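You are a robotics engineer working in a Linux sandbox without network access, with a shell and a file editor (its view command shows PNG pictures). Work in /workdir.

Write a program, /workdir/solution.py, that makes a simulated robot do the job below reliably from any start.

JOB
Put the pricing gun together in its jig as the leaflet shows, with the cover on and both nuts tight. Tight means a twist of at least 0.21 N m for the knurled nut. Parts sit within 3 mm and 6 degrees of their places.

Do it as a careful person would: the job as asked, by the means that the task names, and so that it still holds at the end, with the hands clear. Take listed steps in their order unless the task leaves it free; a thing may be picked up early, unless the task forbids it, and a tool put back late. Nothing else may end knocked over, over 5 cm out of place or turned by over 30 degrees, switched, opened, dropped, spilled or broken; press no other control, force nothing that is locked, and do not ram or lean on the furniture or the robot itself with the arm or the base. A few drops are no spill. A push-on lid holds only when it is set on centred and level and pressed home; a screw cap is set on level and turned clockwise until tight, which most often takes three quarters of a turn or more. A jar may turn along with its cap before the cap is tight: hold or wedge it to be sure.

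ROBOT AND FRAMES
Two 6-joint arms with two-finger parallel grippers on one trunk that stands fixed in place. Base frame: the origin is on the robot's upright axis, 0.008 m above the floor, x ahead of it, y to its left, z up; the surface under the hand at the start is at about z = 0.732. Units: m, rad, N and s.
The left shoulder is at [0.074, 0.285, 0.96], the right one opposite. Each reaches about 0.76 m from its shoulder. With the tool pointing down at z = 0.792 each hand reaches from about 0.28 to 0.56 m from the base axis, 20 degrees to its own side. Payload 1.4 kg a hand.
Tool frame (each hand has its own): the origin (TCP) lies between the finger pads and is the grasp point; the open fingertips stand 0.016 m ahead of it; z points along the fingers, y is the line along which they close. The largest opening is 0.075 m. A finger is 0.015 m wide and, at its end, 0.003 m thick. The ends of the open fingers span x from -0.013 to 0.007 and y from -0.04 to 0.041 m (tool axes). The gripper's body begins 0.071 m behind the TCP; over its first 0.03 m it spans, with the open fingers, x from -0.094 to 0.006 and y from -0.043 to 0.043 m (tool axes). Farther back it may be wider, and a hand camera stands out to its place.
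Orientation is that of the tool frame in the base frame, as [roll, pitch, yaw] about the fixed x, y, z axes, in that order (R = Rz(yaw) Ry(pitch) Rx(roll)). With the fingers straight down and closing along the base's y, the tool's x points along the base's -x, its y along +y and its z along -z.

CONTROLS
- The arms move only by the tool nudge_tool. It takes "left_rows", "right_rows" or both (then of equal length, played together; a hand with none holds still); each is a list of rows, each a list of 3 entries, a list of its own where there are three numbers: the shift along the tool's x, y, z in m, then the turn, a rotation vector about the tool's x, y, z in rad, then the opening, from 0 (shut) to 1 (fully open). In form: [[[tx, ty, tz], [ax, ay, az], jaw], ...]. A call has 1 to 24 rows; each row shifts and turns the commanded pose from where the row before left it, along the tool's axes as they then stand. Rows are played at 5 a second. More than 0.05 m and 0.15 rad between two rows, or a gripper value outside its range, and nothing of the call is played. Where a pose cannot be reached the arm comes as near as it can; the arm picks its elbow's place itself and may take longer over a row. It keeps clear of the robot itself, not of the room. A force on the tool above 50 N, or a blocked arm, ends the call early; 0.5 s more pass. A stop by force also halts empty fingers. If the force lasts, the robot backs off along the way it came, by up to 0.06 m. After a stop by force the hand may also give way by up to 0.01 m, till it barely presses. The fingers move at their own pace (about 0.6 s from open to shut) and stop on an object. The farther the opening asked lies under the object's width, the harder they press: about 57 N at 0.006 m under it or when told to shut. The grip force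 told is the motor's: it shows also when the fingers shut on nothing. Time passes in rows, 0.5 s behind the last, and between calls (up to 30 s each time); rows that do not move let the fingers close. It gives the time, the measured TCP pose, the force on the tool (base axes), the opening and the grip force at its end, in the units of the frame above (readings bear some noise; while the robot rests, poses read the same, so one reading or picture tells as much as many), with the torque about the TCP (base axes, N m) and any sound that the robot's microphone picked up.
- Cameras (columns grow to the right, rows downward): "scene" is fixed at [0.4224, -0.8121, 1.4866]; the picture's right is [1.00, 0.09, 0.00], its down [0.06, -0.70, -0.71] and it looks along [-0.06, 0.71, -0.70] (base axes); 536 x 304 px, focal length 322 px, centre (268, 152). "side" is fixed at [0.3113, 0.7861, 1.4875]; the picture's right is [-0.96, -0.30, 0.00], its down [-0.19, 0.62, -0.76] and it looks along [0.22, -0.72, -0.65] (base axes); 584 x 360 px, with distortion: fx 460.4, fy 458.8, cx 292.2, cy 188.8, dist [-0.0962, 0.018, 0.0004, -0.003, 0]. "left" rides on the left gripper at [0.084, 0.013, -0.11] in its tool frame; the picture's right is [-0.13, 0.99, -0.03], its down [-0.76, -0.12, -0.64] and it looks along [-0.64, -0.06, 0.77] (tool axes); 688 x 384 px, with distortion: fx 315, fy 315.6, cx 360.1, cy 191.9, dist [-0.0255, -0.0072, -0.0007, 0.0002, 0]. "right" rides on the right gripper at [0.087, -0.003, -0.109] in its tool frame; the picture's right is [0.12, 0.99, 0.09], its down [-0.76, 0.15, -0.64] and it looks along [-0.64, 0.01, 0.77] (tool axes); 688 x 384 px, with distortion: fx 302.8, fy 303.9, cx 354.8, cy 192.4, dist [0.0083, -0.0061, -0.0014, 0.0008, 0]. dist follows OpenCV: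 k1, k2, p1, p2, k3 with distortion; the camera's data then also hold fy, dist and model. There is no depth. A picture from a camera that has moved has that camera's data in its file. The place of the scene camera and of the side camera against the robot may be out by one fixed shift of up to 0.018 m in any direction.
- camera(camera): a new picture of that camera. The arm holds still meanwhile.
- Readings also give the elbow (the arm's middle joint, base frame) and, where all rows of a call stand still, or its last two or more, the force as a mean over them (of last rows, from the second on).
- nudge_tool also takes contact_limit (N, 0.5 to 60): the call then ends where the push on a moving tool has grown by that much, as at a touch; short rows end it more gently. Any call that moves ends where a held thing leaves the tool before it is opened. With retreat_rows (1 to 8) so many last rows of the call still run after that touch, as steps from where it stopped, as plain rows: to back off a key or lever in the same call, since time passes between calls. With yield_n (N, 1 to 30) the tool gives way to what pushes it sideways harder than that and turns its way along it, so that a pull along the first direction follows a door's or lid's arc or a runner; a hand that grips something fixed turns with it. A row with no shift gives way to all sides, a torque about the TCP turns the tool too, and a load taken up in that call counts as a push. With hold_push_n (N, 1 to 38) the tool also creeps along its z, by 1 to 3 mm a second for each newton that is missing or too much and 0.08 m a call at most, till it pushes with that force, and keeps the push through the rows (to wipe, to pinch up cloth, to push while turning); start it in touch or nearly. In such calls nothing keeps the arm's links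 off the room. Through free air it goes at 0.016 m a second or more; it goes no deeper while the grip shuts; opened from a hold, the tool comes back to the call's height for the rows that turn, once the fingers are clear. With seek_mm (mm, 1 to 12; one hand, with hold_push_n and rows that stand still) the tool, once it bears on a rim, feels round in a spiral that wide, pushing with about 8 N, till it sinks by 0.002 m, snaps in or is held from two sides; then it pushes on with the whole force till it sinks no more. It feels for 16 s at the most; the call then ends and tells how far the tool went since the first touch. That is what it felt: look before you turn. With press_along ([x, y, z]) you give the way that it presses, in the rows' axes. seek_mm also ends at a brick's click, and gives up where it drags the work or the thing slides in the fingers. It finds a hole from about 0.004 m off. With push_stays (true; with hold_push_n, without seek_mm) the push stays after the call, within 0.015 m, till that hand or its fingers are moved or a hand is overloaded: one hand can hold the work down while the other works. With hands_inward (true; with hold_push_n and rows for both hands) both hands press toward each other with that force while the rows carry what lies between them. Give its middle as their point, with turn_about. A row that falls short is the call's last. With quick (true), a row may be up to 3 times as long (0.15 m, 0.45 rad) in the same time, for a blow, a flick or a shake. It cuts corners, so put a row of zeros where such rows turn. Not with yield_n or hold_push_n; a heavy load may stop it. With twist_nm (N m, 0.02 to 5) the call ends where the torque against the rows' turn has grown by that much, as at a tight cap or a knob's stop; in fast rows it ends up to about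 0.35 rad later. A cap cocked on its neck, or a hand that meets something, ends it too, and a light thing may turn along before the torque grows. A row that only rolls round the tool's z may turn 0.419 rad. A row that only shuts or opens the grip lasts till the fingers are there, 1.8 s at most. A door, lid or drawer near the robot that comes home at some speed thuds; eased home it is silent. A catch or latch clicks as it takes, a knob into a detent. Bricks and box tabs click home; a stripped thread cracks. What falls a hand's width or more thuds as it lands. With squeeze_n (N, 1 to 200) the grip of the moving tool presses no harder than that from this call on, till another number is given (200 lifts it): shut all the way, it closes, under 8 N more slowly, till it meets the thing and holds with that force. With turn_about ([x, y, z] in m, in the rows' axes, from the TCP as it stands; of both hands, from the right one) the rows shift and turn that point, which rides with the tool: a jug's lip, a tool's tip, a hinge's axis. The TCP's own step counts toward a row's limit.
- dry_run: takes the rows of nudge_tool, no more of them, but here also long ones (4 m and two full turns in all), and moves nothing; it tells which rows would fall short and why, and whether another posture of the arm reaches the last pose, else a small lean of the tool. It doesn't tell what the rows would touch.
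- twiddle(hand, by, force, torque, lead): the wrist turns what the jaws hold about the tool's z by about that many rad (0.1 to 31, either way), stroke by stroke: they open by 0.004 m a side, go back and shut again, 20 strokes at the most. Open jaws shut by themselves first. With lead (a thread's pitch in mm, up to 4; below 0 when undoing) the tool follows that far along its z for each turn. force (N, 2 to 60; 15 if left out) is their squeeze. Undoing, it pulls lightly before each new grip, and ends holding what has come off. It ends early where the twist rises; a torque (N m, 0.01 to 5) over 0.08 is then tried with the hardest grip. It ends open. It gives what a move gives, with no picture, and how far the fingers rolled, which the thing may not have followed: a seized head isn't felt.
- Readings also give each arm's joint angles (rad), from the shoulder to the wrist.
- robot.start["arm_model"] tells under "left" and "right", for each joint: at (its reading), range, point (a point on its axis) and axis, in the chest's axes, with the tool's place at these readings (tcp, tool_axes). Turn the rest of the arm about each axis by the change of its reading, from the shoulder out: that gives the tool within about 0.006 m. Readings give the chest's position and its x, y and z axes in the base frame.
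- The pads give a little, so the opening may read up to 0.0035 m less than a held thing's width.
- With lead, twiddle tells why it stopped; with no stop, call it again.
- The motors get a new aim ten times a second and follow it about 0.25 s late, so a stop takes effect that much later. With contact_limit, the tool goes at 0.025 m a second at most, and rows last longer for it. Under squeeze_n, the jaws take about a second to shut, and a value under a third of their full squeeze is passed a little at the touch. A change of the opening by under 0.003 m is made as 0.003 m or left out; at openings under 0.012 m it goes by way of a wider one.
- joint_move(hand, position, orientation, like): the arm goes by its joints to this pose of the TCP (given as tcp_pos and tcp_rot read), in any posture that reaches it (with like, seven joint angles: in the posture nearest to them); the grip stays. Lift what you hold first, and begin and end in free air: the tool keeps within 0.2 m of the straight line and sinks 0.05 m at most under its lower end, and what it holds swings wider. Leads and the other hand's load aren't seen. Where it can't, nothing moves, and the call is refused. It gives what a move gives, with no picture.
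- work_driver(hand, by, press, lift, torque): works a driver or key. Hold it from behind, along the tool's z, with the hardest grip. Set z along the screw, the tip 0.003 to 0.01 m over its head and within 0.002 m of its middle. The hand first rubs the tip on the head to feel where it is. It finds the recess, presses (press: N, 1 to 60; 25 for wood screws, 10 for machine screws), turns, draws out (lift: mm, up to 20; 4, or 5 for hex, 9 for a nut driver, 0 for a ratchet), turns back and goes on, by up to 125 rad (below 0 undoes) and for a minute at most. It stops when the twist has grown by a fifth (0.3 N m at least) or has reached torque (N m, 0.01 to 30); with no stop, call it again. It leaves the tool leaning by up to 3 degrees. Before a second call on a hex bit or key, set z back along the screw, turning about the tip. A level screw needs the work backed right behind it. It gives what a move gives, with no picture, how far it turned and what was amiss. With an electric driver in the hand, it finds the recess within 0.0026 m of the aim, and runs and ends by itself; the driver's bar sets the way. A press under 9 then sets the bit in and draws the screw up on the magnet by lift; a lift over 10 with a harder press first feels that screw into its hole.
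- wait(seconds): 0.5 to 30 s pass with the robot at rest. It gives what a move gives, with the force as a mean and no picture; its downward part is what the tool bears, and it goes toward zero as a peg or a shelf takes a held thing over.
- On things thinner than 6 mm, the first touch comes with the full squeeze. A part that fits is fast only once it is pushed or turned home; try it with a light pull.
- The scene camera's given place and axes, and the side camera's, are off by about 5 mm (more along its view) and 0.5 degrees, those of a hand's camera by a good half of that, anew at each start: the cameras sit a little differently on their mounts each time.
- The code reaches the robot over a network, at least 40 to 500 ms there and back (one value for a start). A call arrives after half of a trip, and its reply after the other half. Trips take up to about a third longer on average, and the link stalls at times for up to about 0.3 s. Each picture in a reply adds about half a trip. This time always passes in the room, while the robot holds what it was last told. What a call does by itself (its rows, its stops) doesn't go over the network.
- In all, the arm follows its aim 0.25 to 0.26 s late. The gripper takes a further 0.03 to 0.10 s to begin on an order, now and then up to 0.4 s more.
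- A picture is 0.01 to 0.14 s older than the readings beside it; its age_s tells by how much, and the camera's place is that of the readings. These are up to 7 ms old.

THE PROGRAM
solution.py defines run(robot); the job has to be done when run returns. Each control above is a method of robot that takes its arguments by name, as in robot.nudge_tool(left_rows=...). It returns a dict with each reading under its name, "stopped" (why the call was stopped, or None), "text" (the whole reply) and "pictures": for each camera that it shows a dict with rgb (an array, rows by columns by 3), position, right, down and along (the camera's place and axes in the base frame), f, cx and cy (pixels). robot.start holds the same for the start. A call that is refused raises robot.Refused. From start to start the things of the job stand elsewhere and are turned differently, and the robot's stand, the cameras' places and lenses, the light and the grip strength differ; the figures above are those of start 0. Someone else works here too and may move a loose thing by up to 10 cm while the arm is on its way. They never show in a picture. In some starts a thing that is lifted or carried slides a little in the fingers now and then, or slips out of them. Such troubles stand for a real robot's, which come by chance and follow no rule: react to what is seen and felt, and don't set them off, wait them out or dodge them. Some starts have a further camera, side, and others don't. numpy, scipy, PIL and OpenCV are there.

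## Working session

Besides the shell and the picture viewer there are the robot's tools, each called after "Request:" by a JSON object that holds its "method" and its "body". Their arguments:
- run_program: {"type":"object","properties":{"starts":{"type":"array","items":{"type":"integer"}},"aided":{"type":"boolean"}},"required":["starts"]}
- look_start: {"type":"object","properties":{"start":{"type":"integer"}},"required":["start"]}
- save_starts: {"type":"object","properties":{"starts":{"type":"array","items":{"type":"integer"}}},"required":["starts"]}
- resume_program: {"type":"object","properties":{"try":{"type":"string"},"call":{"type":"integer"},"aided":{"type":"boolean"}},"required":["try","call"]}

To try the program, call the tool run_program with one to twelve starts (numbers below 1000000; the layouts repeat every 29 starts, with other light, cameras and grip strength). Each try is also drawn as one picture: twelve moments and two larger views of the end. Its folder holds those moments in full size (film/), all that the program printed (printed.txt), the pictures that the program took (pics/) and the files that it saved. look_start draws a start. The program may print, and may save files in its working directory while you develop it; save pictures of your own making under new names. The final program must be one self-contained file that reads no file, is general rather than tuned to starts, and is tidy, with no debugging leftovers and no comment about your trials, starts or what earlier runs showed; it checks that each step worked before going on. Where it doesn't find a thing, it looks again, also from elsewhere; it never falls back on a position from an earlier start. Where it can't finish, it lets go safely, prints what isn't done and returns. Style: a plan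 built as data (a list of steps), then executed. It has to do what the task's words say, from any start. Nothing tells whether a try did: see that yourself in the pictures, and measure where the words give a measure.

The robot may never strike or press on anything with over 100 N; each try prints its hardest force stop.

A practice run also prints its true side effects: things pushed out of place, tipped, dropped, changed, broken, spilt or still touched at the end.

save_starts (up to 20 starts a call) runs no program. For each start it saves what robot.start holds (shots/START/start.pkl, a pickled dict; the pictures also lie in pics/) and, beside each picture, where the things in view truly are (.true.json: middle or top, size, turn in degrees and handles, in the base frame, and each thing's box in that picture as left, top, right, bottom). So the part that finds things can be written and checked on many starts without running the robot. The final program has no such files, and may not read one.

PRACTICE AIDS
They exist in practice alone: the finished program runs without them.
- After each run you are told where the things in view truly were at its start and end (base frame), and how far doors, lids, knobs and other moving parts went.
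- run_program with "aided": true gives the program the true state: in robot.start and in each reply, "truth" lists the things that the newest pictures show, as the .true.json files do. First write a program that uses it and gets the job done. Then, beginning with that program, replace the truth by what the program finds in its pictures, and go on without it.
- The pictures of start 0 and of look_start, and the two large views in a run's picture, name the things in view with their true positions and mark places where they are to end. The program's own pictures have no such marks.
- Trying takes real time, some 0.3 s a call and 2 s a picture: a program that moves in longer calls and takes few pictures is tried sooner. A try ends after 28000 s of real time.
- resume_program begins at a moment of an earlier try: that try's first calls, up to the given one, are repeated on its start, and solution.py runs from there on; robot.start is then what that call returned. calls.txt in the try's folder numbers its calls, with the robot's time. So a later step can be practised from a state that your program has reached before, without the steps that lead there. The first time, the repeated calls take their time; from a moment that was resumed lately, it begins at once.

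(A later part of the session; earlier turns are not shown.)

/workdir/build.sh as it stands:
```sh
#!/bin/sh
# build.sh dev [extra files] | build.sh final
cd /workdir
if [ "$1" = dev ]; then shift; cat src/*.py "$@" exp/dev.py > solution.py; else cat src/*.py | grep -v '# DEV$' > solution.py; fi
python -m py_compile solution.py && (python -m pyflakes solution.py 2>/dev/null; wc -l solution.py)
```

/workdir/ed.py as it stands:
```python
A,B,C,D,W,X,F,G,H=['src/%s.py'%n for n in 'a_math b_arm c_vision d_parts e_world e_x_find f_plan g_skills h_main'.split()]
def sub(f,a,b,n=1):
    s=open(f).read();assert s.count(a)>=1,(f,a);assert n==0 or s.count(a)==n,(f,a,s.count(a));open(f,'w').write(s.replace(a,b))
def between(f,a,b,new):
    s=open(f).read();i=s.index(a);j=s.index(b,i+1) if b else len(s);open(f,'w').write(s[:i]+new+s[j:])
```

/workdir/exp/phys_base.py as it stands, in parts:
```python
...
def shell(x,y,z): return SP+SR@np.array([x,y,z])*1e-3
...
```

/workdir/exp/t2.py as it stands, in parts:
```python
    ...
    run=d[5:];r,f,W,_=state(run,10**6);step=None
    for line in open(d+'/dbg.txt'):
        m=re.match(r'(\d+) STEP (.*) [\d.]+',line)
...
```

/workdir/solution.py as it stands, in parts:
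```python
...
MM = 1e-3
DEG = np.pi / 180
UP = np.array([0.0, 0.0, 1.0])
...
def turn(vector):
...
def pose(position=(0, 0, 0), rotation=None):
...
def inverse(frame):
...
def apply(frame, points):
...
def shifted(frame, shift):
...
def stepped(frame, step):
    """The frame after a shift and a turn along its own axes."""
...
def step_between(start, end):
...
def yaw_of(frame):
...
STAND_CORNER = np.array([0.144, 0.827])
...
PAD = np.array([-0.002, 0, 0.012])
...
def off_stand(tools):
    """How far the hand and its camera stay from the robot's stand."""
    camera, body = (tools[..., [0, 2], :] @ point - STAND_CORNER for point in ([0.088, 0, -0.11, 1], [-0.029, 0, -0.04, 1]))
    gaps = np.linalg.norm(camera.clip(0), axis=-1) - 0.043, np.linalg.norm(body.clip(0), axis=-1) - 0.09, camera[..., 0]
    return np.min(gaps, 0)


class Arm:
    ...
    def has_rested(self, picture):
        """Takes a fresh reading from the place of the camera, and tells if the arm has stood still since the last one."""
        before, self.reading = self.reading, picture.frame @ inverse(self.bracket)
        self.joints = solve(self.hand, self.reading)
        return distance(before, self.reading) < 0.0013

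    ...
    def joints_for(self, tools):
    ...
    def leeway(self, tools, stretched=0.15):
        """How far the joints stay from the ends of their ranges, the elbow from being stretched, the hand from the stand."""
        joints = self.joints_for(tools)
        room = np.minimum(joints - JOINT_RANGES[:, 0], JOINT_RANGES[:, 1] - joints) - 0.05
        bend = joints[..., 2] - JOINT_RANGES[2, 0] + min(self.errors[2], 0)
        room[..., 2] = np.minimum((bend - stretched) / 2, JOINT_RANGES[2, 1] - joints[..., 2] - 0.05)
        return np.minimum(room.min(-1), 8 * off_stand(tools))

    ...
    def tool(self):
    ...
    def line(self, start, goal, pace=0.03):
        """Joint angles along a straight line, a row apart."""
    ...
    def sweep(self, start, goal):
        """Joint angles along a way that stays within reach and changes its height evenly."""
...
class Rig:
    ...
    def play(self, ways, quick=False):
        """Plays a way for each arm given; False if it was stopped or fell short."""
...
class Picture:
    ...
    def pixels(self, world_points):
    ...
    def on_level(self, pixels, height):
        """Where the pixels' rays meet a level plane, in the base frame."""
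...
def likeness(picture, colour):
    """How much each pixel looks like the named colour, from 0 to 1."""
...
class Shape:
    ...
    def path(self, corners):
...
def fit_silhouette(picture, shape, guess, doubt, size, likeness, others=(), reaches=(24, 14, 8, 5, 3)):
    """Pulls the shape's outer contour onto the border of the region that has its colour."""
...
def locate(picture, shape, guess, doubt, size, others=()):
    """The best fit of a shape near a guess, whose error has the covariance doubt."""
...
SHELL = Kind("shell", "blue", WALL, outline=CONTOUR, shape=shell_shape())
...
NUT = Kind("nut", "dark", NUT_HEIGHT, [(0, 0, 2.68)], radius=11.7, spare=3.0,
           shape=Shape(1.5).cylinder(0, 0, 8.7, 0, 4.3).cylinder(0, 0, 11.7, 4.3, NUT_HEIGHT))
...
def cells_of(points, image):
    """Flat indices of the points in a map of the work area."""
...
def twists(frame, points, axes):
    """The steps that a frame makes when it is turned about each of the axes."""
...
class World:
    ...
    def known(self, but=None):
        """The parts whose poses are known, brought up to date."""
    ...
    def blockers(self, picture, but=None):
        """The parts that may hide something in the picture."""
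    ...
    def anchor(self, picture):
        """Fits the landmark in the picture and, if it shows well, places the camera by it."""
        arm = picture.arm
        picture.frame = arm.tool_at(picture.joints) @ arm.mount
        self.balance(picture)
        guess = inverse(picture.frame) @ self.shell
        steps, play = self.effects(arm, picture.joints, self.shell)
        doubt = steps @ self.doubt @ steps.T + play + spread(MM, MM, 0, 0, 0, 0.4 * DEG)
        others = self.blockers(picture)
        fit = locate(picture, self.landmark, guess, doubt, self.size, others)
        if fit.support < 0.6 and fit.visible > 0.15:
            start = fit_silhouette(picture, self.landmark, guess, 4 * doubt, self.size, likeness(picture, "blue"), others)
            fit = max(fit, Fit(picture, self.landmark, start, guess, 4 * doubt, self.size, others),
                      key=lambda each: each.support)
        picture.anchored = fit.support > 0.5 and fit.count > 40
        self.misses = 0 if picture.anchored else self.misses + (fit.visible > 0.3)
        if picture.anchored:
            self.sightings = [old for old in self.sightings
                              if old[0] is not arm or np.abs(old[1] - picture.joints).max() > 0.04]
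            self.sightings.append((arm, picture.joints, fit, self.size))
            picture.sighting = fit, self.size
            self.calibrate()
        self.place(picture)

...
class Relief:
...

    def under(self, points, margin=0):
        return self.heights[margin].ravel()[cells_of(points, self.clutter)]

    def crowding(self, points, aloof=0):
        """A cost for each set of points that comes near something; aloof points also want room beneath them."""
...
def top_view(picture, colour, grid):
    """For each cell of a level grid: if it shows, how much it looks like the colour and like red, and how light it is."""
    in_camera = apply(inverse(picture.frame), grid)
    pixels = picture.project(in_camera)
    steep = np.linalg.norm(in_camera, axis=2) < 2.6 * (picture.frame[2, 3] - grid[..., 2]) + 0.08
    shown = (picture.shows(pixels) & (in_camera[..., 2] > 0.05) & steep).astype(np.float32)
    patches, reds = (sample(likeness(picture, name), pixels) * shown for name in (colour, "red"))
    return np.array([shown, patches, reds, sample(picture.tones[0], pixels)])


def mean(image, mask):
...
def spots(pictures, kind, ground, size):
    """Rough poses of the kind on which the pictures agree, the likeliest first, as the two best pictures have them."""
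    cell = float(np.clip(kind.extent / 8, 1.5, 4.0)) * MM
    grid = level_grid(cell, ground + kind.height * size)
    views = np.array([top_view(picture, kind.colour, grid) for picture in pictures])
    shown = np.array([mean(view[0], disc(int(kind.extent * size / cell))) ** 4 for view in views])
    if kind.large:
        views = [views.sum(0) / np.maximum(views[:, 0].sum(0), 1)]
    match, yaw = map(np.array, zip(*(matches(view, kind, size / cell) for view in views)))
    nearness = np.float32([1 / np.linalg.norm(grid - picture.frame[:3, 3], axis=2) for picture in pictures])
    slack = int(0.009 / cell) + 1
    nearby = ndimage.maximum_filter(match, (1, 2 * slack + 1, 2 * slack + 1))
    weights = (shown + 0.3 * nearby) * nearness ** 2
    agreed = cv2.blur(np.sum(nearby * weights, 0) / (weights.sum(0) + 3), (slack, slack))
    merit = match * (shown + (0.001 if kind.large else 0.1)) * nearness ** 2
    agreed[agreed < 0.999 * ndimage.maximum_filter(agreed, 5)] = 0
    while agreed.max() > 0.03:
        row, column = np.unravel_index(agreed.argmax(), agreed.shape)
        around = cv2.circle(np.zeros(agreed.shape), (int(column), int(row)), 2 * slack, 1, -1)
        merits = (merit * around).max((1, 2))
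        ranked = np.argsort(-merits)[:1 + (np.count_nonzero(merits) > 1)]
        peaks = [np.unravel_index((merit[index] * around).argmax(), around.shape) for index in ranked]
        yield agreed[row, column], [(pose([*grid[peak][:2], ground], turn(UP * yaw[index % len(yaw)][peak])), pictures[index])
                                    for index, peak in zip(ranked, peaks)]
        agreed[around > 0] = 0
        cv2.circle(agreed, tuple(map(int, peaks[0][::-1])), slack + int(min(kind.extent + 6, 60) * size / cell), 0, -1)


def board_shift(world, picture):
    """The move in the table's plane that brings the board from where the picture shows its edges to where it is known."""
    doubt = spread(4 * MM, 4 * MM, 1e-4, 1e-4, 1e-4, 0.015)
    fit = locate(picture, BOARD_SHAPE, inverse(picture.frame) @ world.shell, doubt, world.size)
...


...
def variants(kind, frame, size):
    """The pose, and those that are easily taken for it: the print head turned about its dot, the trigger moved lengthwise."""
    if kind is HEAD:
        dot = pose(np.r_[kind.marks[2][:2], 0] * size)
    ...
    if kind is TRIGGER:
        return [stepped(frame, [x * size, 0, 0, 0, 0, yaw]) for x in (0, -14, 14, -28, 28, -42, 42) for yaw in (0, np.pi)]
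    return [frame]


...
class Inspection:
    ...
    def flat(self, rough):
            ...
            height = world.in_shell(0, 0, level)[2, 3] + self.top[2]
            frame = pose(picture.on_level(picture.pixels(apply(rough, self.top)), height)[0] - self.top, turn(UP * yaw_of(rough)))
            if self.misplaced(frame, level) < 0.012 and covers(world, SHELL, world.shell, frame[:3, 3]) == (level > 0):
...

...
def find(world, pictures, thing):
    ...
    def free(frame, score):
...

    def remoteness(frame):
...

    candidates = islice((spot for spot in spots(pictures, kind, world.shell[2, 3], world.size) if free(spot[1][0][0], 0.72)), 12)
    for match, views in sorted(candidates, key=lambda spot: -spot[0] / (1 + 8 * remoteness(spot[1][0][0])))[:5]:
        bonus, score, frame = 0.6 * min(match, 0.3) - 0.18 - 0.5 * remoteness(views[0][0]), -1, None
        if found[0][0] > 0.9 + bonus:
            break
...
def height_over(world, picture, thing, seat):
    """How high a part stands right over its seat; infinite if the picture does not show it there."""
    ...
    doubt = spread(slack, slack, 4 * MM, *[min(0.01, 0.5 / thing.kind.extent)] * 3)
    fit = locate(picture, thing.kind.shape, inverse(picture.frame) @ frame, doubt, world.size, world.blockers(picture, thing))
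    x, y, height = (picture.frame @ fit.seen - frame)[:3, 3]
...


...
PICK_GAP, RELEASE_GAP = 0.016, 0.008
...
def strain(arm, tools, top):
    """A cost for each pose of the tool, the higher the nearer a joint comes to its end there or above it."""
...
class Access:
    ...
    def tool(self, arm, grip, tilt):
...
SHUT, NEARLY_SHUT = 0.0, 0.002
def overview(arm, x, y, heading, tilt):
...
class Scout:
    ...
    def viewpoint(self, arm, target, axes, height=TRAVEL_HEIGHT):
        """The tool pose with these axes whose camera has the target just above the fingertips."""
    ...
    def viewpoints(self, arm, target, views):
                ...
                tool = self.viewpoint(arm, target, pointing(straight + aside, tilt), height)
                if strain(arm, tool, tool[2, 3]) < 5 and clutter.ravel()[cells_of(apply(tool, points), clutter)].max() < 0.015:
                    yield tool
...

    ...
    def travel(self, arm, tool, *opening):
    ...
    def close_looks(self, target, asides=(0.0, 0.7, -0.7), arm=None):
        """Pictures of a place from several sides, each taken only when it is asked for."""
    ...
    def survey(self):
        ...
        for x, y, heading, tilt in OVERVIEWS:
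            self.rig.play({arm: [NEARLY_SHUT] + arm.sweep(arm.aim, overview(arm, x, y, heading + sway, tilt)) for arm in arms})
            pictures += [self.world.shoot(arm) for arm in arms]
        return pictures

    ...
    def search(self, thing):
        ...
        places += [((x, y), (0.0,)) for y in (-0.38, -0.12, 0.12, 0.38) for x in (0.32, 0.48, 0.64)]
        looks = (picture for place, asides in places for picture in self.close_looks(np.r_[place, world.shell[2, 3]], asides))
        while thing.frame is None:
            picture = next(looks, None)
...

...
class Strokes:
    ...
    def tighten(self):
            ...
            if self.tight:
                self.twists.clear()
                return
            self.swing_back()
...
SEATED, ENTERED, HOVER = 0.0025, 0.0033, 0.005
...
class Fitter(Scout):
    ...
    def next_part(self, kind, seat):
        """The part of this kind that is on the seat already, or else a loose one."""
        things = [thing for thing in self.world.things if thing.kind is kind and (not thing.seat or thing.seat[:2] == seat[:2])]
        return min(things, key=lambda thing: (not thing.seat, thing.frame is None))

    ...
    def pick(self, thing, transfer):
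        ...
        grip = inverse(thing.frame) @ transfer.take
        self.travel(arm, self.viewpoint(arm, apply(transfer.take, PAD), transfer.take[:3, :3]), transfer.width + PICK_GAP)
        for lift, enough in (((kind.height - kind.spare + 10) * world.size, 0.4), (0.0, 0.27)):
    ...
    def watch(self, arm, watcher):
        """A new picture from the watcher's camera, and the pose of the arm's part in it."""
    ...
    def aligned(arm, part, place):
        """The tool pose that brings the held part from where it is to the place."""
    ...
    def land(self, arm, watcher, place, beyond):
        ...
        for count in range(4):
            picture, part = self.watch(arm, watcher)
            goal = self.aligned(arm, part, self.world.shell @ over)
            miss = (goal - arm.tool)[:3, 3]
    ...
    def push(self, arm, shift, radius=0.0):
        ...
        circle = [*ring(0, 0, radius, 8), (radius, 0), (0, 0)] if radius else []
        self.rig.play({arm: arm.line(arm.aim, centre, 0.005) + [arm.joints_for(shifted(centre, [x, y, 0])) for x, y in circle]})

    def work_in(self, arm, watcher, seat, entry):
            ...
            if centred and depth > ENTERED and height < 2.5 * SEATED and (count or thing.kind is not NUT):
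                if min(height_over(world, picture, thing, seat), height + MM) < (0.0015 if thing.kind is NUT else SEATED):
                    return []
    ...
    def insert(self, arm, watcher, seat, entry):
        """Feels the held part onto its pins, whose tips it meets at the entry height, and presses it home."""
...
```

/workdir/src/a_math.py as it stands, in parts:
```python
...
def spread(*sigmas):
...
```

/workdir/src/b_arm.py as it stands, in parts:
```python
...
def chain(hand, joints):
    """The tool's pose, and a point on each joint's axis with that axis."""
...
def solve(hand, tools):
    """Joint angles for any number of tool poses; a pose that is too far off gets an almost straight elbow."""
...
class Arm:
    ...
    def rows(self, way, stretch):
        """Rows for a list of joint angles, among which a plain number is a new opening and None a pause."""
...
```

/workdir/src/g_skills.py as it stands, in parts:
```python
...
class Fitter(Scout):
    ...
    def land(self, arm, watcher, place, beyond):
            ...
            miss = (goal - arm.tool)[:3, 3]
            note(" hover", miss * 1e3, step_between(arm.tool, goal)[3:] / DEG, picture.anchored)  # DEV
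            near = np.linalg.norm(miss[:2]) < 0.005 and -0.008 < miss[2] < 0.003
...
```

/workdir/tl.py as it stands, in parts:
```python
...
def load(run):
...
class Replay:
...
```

```bash
cd /workdir && export OMP_NUM_THREADS=1 && python - <<'EOF'
from ed import *
sub(B,'''    camera, body = (tools[..., [0, 2], :] @ point - STAND_CORNER for point in ([0.088, 0, -0.11, 1], [-0.029, 0, -0.04, 1]))''',
'''    camera, body = (tools[..., [0, 2], :] @ point - STAND_CORNER
                    for point in ([0.088, 0, -0.11, 1], [-0.029, 0, -0.04, 1]))''')
sub(B,'Takes a fresh reading from the place of the camera, and tells if the arm has stood still since the last one.',"Takes a fresh reading from the camera's place, and tells if the arm has stood still since the last one.")
sub(B,'How far the joints stay from the ends of their ranges, the elbow from being stretched, the hand from the stand.','How far the joints stay from their ends, the elbow from being stretched, the hand from the stand.')
sub(W,'''            start = fit_silhouette(picture, self.landmark, guess, 4 * doubt, self.size, likeness(picture, "blue"), others)''',
'''            blue = likeness(picture, SHELL.colour)
            start = fit_silhouette(picture, self.landmark, guess, 4 * doubt, self.size, blue, others)''')
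sub(W,'''    def under(self, points, margin=0):
        return self.heights[margin].ravel()[cells_of(points, self.clutter)]

''','')
sub(X,'For each cell of a level grid: if it shows, how much it looks like the colour and like red, and how light it is.','For each cell of a level grid: if it shows, its likeness to the colour and to red, and how light it is.')
sub(X,'''        yield agreed[row, column], [(pose([*grid[peak][:2], ground], turn(UP * yaw[index % len(yaw)][peak])), pictures[index])
                                    for index, peak in zip(ranked, peaks)]''',
'''        yield agreed[row, column], [
            (pose([*grid[peak][:2], ground], turn(UP * yaw[index % len(yaw)][peak])), pictures[index])
            for index, peak in zip(ranked, peaks)]''')
sub(X,"The move in the table's plane that brings the board from where the picture shows its edges to where it is known.","The level move that brings the board from where the picture shows its edges to where it is known to be.")
sub(X,"The pose, and those that are easily taken for it: the print head turned about its dot, the trigger moved lengthwise.","The pose and those easily taken for it: the print head turned about its dot, the trigger moved lengthwise.")
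sub(X,'''        return [stepped(frame, [x * size, 0, 0, 0, 0, yaw]) for x in (0, -14, 14, -28, 28, -42, 42) for yaw in (0, np.pi)]''',
'''        return [stepped(frame, [x * size, 0, 0, 0, 0, yaw])
                for x in (0, -14, 14, -28, 28, -42, 42) for yaw in (0, np.pi)]''')
sub(X,'''            frame = pose(picture.on_level(picture.pixels(apply(rough, self.top)), height)[0] - self.top, turn(UP * yaw_of(rough)))''',
'''            top = picture.on_level(picture.pixels(apply(rough, self.top)), height)[0]
            frame = pose(top - self.top, turn(UP * yaw_of(rough)))''')
sub(X,'''    candidates = islice((spot for spot in spots(pictures, kind, world.shell[2, 3], world.size) if free(spot[1][0][0], 0.72)), 12)
    for match, views in sorted(candidates, key=lambda spot: -spot[0] / (1 + 8 * remoteness(spot[1][0][0])))[:5]:
        bonus, score, frame = 0.6 * min(match, 0.3) - 0.18 - 0.5 * remoteness(views[0][0]), -1, None''',
'''    candidates = ((match, remoteness(views[0][0]), views)
                  for match, views in spots(pictures, kind, world.shell[2, 3], world.size) if free(views[0][0], 0.72))
    for match, remote, views in sorted(islice(candidates, 12), key=lambda each: -each[0] / (1 + 8 * each[1]))[:5]:
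        bonus, score, frame = 0.6 * min(match, 0.3) - 0.18 - 0.5 * remote, -1, None''')
sub(X,'''    fit = locate(picture, thing.kind.shape, inverse(picture.frame) @ frame, doubt, world.size, world.blockers(picture, thing))''',
'''    others = world.blockers(picture, thing)
    fit = locate(picture, thing.kind.shape, inverse(picture.frame) @ frame, doubt, world.size, others)''')
sub(G,'''                if strain(arm, tool, tool[2, 3]) < 5 and clutter.ravel()[cells_of(apply(tool, points), clutter)].max() < 0.015:''',
'''                clear = clutter.ravel()[cells_of(apply(tool, points), clutter)].max() < 0.015
                if clear and strain(arm, tool, tool[2, 3]) < 5:''')
sub(G,'''            self.rig.play({arm: [NEARLY_SHUT] + arm.sweep(arm.aim, overview(arm, x, y, heading + sway, tilt)) for arm in arms})''',
'''            self.rig.play({arm: [NEARLY_SHUT] + arm.sweep(arm.aim, overview(arm, x, y, heading + sway, tilt))
                           for arm in arms})''')
sub(G,'''        looks = (picture for place, asides in places for picture in self.close_looks(np.r_[place, world.shell[2, 3]], asides))''',
'''        looks = (picture for place, asides in places
                 for picture in self.close_looks(np.r_[place, world.shell[2, 3]], asides))''')
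sub(G,'''        things = [thing for thing in self.world.things if thing.kind is kind and (not thing.seat or thing.seat[:2] == seat[:2])]''',
'''        things = [thing for thing in self.world.things
                  if thing.kind is kind and (not thing.seat or thing.seat[:2] == seat[:2])]''')
sub(G,'''        self.travel(arm, self.viewpoint(arm, apply(transfer.take, PAD), transfer.take[:3, :3]), transfer.width + PICK_GAP)''',
'''        above = self.viewpoint(arm, apply(transfer.take, PAD), transfer.take[:3, :3])
        self.travel(arm, above, transfer.width + PICK_GAP)''')
sub(G,'''        self.rig.play({arm: arm.line(arm.aim, centre, 0.005) + [arm.joints_for(shifted(centre, [x, y, 0])) for x, y in circle]})''',
'''        around = [arm.joints_for(shifted(centre, [x, y, 0])) for x, y in circle]
        self.rig.play({arm: arm.line(arm.aim, centre, 0.005) + around})''')
sub(G,'''                if min(height_over(world, picture, thing, seat), height + MM) < (0.0015 if thing.kind is NUT else SEATED):''',
'''                gap = min(height_over(world, picture, thing, seat), height + MM)
                if gap < (0.0015 if thing.kind is NUT else SEATED):''')
sub(G,'''            picture, part = self.watch(arm, watcher)
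            goal = self.aligned(''','''            _, part = self.watch(arm, watcher)
            goal = self.aligned(''')
sub(G,'step_between(arm.tool, goal)[3:] / DEG, picture.anchored)  # DEV','step_between(arm.tool, goal)[3:] / DEG, _.anchored)  # DEV')
EOF
./build.sh final; awk 'length>120{print NR": "$0}' solution.py; grep -c "\.fit\b" solution.py; grep -n "picture\.fit" solution.py
cat > exp/rp.py <<'EOF'
"""replays a logged run through the FINAL solution.py and compares the calls"""
import sys;sys.path.insert(0,'/workdir')
from tl import *
import solution
class R(Replay):
    worst=0
    def __getattr__(s,n):
        c=Replay.__getattr__(s,n)
        def call(**k):
            o=c(**k);old=s.L[s.k][1]
            assert set(old)==set(k),(s.k,set(old),set(k))
            for key in k:
                if key.endswith('rows'):
                    a,b=(np.array([np.r_[x[0],x[1],x[2]] for x in z[key]]) for z in(k,old));assert a.shape==b.shape,s.k;s.worst=max(s.worst,abs(a-b).max())
            return o
        return call
for run in sys.argv[1:]:
    r=R(run);solution.print=lambda *a:last.append(a);last=[]
    solution.run(r);print(run,r.k,len(r.L)-1,r.worst,last[-1])
EOF
python exp/rp.py 028_start1033 028_start1042 028_start1041
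```

```text
1964 solution.py
8
028_start1033 322 322 0 ('The pricing gun is together, with both nuts tight.',)
028_start1042 398 398 0 ('The pricing gun is together, with both nuts tight.',)
028_start1041 516 516 0 ('The pricing gun is together, with both nuts tight.',)
```

```bash
cd /workdir && grep -c -E "note\(|_spy|truth" solution.py; md5sum solution.py; ls runs | tail -2; ls runs/028_start1050 | grep -v state; tail -3 runs/028_start1050/calls.txt | cut -c1-300; tail -62 solution.py
```

```text
0
45622fc098709c353827585bbb65d787  solution.py
028_start1049
028_start1050
calls.txt
dbg.txt
film
film.png
log.pkl
pics
printed.txt
solution.py
330 500.0 s nudge_tool
331 500.1 s camera
332 503.4 s nudge_tool
            self.release(arm, transfer.width + PICK_GAP)
        raise Trouble("the trigger does not lie straight")

    def free_hands(self):
        """Puts down whatever is still held."""
        for arm in self.rig.arms:
            if arm.held:
                arm.held.shunned.append(arm.transfer.choice)
                self.set_down(arm, *spare_place(self.world, arm))

    def stand_clear(self):
        for arm in self.rig.arms:
            self.park(arm)


# ---------------------------------------------------------------- the job

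# The trigger has play on its pins and creeps one way while a nut is turned, so it is first set a little the other way.
TRIGGER_SEAT, TRIGGER_LEAD = (31.03, -23.5, FLOOR, -0.3 * DEG), (30.95, -24.15, FLOOR, -1.1 * DEG)

PLAN = [
    ("find the jig and the parts", Fitter.get_bearings, ()),
    ("lay the nuts ready", Fitter.lay_ready, (NUT, [(*stud, THREAD_START) for stud in STUDS])),
    ("fit the print head", Fitter.fit, (HEAD, (-91.93, 1.06, FLOOR, 0.0), PIN_TOP)),
    ("fit the ink roller", Fitter.fit, (INK, (*PINS["ink"], FLOOR), PIN_TOP)),
    ("fit the feed wheel", Fitter.fit, (FEED, (*PINS["feed"], FLOOR), PIN_TOP)),
    ("fit the label roll", Fitter.fit, (ROLL, (*HUB, FLOOR), PIN_TOP)),
    ("fit the guide roller", Fitter.fit, (GUIDE, (*PINS["guide"], FLOOR), PIN_TOP)),
    ("fit the trigger", Fitter.fit, (TRIGGER, TRIGGER_LEAD, PIN_TOP)),
    ("put the cover on", Fitter.fit, (COVER, (0.0, 0.0, WALL, 0.0), 24.0)),
    ("screw on the nut at the head", Fitter.screw_on, (STUDS[0],)),
    ("check the trigger", Fitter.straighten, (TRIGGER_LEAD,)),
    ("screw on the nut at the handle", Fitter.screw_on, (STUDS[1],)),
    ("check the trigger again", Fitter.straighten, (TRIGGER_SEAT,)),
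    ("take the hands clear", Fitter.stand_clear, ()),
]
ATTEMPTS = 10


def carry_out(fitter, skill, arguments):
    """Repeats a step till its own checks pass; the bearings are taken anew if the gun has moved or it keeps failing."""
    for attempt in range(ATTEMPTS):
        try:
            fitter.free_hands()
            if attempt == 5 or fitter.world.misses > 1:
                fitter.get_bearings()
            skill(fitter, *arguments)
            return True
        except (Trouble, fitter.rig.robot.Refused) as trouble:
            print(f"  {trouble}")
    return False


def run(robot):
    fitter = Fitter(robot)
    for index, (goal, skill, arguments) in enumerate(PLAN):
        print(goal)
        if not carry_out(fitter, skill, arguments):
            carry_out(fitter, Fitter.stand_clear, ())
            print("Not done:", "; ".join(step[0] for step in PLAN[index:-1]) or goal)
            return
    print("The pricing gun is together, with both nuts tight.")
```

```bash
cd /workdir && export OMP_NUM_THREADS=1 && python - <<'EOF'
from ed import *
sub(G,'''                self.twists.clear()
''','''                print(f"  the nut takes a twist of {np.mean(self.twists[-2:]):.2f} N m")
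                self.twists.clear()
''')
import glob,re,numpy as np
out=[]
for d in sorted(glob.glob('runs/02[5678]_*')):
    lags=[]
    for l in open(d+'/dbg.txt'):
        if 'STEP' in l: lags=[]
        m=re.match(r'\d+  swing ([\d.]+) True open (\S+) \[.*\] \[(.*)\]',l)
        if m and float(m[1])>0: lags.append(-float(m[3].split()[-1]))
        if 'TIGHT' in l: out.append((round((max(lags[-6:])-np.median(lags[:8]))*.115,2),d[5:],re.sub(' +',' ',l.strip())[-40:]))
out.sort();print(len(out),np.percentile([o[0] for o in out],[0,5,50,95,100]))
for o in out[:6]: print(*o)
EOF
./build.sh final; python exp/rp.py 028_start1048; md5sum solution.py; cp solution.py final_v1.py
```

```text
90 [0.16   0.27   0.35   0.4455 0.49  ]
0.16 025_start69 365 TIGHT [0.1 0.39 0.49] 34.33
0.18 025_start89 .02 0.11 0.27 0.21 0.26 0.31 0.49] 42.39
0.23 026_start1028  0.01 0. 0.07 0.22 0.26 0.38 0.43] 44.77
0.24 025_start80 GHT [0.1 0.18 0.14 0.27 0.42 0.42] 39.85
0.27 026_start1029  0.2 0.2 0.19 0.27 0.36 0.43 0.46] 47.01
0.27 027_start1037 IGHT [0.1 0.11 0.3 0.29 0.51 0.45] 39.85
1965 solution.py
028_start1048 396 396 0 ('The pricing gun is together, with both nuts tight.',)
6d8b739913e66c02e027bb478667e5f6  solution.py
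```

```bash
cd /workdir && export OMP_NUM_THREADS=1 && cat > exp/tq.py <<'EOF'
"""tq.py: joint torques during strokes; friction per joint from the open swings; posterior of the nut's twist"""
import sys,re,glob;sys.path.insert(0,'.')
from lib import *
def jt(o,h):
    T=pose(o[h+'_tcp_pos'],Rotation.from_euler('xyz',o[h+'_tcp_rot']).as_matrix());q=solve(h,T);_,P,Ax=chain(h,q)
    J=np.hstack([np.cross(Ax,T[:3,3]-P),Ax]);tau=J@np.r_[o[h+'_contact_force'],o[h+'_torque']]
    return tau,np.hstack([np.cross(Ax,apply(T,PAD)-P),Ax]),q
N=[]
for d in sorted(glob.glob('runs/02[5678]_*')):
    L=pickle.load(open(d+'/log.pkl','rb'))
    for l in open(d+'/dbg.txt'):
        if 'STEP' in l: free=[];held=[]
        m=re.match(r'\d+ strokes (\w+)',l)
        if m: h=m[1]
        m=re.match(r'(\d+)  swing ([\d.]+) True',l)
        if m: (held if float(m[2])>0 else free).append(jt(L[int(m[1])][2],h)+(l.strip(),))
        if 'TIGHT' in l: N.append((d[5:],h,free,held))
pickle.dump(N,open('exp/tq.pkl','wb'))
F=np.array([np.sqrt(np.mean([f[0]**2 for f in n[2]],0)) for n in N]);print('friction rms',np.percentile(F,[5,50,95],axis=0))
def post(tau,J,fr):
    S=spread(5,5,5,.3,.3,2);K=S@J.T@np.linalg.inv(J@S@J.T+np.diag(fr**2));return (K@tau)[5],np.sqrt((S-K@J@S)[5,5])
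fr=np.percentile(F,75,axis=0);R=[]
for run,h,free,held in N:
    e=np.array([post(x[0],x[1],fr) for x in held]);R.append((e[-2:,0].mean(),run,h,e[-7:,0].round(2),'free %.2f+-%.2f sd %.2f'%(e[:8,0].mean(),e[:8,0].std(),e[-1,1]),held))
R.sort(key=lambda r:r[0]);print(np.percentile([r[0] for r in R],[0,5,50,95,100]))
for r in R[:7]: print('%.2f'%r[0],*r[1:5])
for r in R[:2]:
    print(r[1])
    for x in r[5][-6:]: print('  ',x[0].round(2),x[3][:110])
EOF
python exp/tq.py
```

```text
friction rms [[0.217 0.63  1.764 1.341 0.064 0.209]
 [0.343 1.195 2.383 2.067 0.108 0.316]
 [1.026 1.769 2.973 2.694 0.266 0.51 ]]
[0.1   0.275 0.494 0.678 0.767]
0.10 026_start1032 right [ 0.09 -0.1  -0.09  0.03  0.09  0.06  0.14] free -0.10+-0.10 sd 0.40
0.14 026_start1032 left [ 0.05 -0.03 -0.02  0.05  0.13  0.13  0.15] free 0.04+-0.11 sd 0.41
0.24 026_start1028 right [-0.17 -0.29  0.33 -0.06  0.1   0.13  0.35] free -0.04+-0.10 sd 0.39
0.26 026_start1029 right [0.04 0.03 0.22 0.1  0.63 0.14 0.38] free 0.05+-0.13 sd 0.41
0.26 025_start69 left [ 0.02  0.18  0.3  -0.16  0.23  0.22  0.31] free 0.00+-0.15 sd 0.42
0.29 025_start69 left [0.07 0.05 0.04 0.39 0.43 0.2  0.38] free 0.19+-0.19 sd 0.50
0.30 026_start1026 left [-0.14  0.21  0.04  0.16  0.28  0.25  0.35] free -0.06+-0.12 sd 0.42
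026_start1032
   [-0.34 -1.88 -3.46 -2.94 -0.29 -0.  ] 323  swing 0.8 True open -1.1 [11.3  5.9 -0.1] [-0.56 -1.88 -1.15  0.22  0.13 -0.31]
   [-0.72 -1.95 -3.55 -2.93 -0.14  0.02] 324  swing 1.2 True open -1.1 [11.9  5.1  0.1] [-0.33  0.35 -1.33  0.01 -0.06 -1.4 ]
   [-0.56 -0.45 -1.1  -0.99 -0.1  -0.17] 325  swing 1.35 True open -1.1 [ 4.5  0.8 -0.4] [-0.54 -0.95 -0.56 -0.04 -0.03 -2.12]
   [-0.29 -1.05 -1.79 -1.41 -0.18 -0.17] 326  swing 1.5 True open -1.1 [5.9 2.1 0.3] [-0.69 -0.71 -0.83 -0.08 -0.08 -2.34]
   [-0.92 -1.1  -3.09 -2.85  0.07 -0.11] 327  swing 1.65 True open -1.1 [11.8  3.9 -1.6] [ 0.19  0.35 -1.43 -0.09 -0.18 -3.07]
   [-0.6  -1.36 -3.38 -2.89  0.06 -0.1 ] 328  swing 1.8 True open -1.1 [12.3  4.8 -1. ] [-0.57  0.02 -1.45 -0.28 -0.4  -3.23]
026_start1032
   [-0.29 -1.38 -2.37 -1.78 -0.09 -0.04] 246  swing 2.0 True open -1.1 [ 6.  -3.8  0.3] [ 0.64 -1.4  -0.09  0.04 -0.07 -0.55]
   [-0.15 -1.21 -2.36 -1.89 -0.08  0.05] 247  swing 2.4 True open -1.1 [ 6.1 -3.6 -0.3] [-0.23 -1.69 -0.46  0.28  0.05 -0.66]
   [-0.48 -0.89 -1.48 -1.02 -0.08 -0.14] 248  swing 2.8 True open -1.1 [ 2.8 -3.2  0.4] [-0.46 -1.67 -0.1   0.07 -0.22 -1.58]
   [-0.37 -1.12 -1.4  -0.87 -0.11 -0.22] 249  swing 2.95 True open -1.1 [ 1.9 -2.6  1.1] [-0.58 -1.6  -0.01  0.06 -0.15 -2.38]
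   [-0.66 -1.45 -2.2  -1.4   0.01 -0.17] 250  swing 3.1 True open -1.1 [ 3.8 -4.4  1.1] [-0.82 -1.73 -0.13  0.02 -0.33 -2.67]
   [-0.94 -1.07 -3.21 -2.19  0.1  -0.17] 251  swing 3.25 True open -1.1 [ 8.4 -7.9 -0.6] [ 0.24 -1.54 -0.55 -0.16 -0.37 -3.35]
```

```bash
cd /workdir && export OMP_NUM_THREADS=1 && cat > exp/tq2.py <<'EOF'
import sys,re,glob;sys.path.insert(0,'.')
from lib import *
R=[]
for d in sorted(glob.glob('runs/02[5678]_*')):
    L=pickle.load(open(d+'/log.pkl','rb'))
    for l in open(d+'/dbg.txt'):
        if 'STEP' in l: rows=[]
        m=re.match(r'\d+ strokes (\w+) \S+ (\S+)',l)
        if m: h,tilt=m[1],m[2]
        m=re.match(r'(\d+)  swing ([\d.]+) True open (\S+) \[.*\] \[(.*)\]',l)
        if m: k=int(m[1]);lag=np.array(m[4].split(),float);ang=float(m[2])
        m=re.match(r'(\d+)   twist (\S+)',l)
        if m:
            o=L[k][2];Rt=Rotation.from_euler('xyz',o[h+'_tcp_rot']).as_matrix()
            rows.append([k,ang,float(m[2]),o[h+'_torque'][2],-lag[5]*.115,lag[1],(Rt.T@o[h+'_contact_force'])[1]])
        if 'TIGHT' in l:
            a=np.array(rows);n=max(3,int(30/ a[0,1])-2);free=a[:n,2]
            R.append((a[-2:,2].mean()-free.max(),d[5:],h,tilt,'free %.2f..%.2f'%(free.min(),free.max()),a,a[-6:,4].max()-np.median(a[:8,4])))
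R.sort(key=lambda r:r[0]);print(np.percentile([r[0] for r in R],[0,5,25,50,100]))
for r in R[:6]: print('%.2f'%r[0],*r[1:5],'last',r[5][-5:,2],'windup %.2f'%r[6])
print('call angle twist torque_z windup lag_y F_y')
for r in sorted(R,key=lambda r:r[6])[:2]: print(r[1:5]);print(r[5][-7:].round(2))
EOF
python exp/tq2.py
```

```text
[0.26  0.332 0.376 0.398 0.505]
0.26 025_start89 left 35.0 free 0.03..0.27 last [0.4  0.34 0.39 0.44 0.62] windup 0.18
0.26 027_start1041 right 30.0 free -0.04..0.24 last [0.1  0.26 0.44 0.41 0.59] windup 0.30
0.28 028_start1033 right 15.0 free -0.02..0.23 last [0.34 0.4  0.47 0.45 0.56] windup 0.33
0.32 025_start69 left 40.0 free -0.12..0.25 last [0.09 0.24 0.43 0.52 0.62] windup 0.16
0.33 027_start1035 left 15.0 free -0.01..0.17 last [0.08 0.19 0.06 0.46 0.54] windup 0.31
0.33 028_start1042 right 10.0 free 0.03..0.15 last [0.28 0.22 0.37 0.34 0.63] windup 0.36
call angle twist torque_z windup lag_y F_y
('025_start69', 'left', '40.0', 'free -0.12..0.25')
[[353.     1.5    0.1    0.11   0.01   1.75   1.28]
 [354.     1.9    0.19   0.1   -0.01   1.18  -9.62]
 [355.     2.27   0.09   0.05  -0.05   9.02  -1.53]
 [358.     2.27   0.24   0.08  -0.03   7.88  -8.75]
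 [360.     2.27   0.43   0.24  -0.01   9.71 -10.56]
 [364.     0.15   0.52   0.42   0.06   1.66 -13.29]
 [365.     0.3    0.62   0.54   0.1    1.62 -11.31]]
('025_start89', 'left', '35.0', 'free 0.03..0.27')
[[406.     0.4    0.15   0.11   0.06   1.72  -6.25]
 [407.     0.8    0.24   0.22   0.1    1.78  -3.5 ]
 [408.     0.95   0.4    0.39   0.16   2.01  -0.34]
 [409.     1.1    0.34   0.33   0.17   1.55  -1.33]
 [410.     1.25   0.39   0.36   0.2    1.61  -1.41]
 [411.     1.4    0.44   0.42   0.25   1.1   -1.86]
 [412.     1.55   0.62   0.58   0.27   1.33  -3.08]]
```

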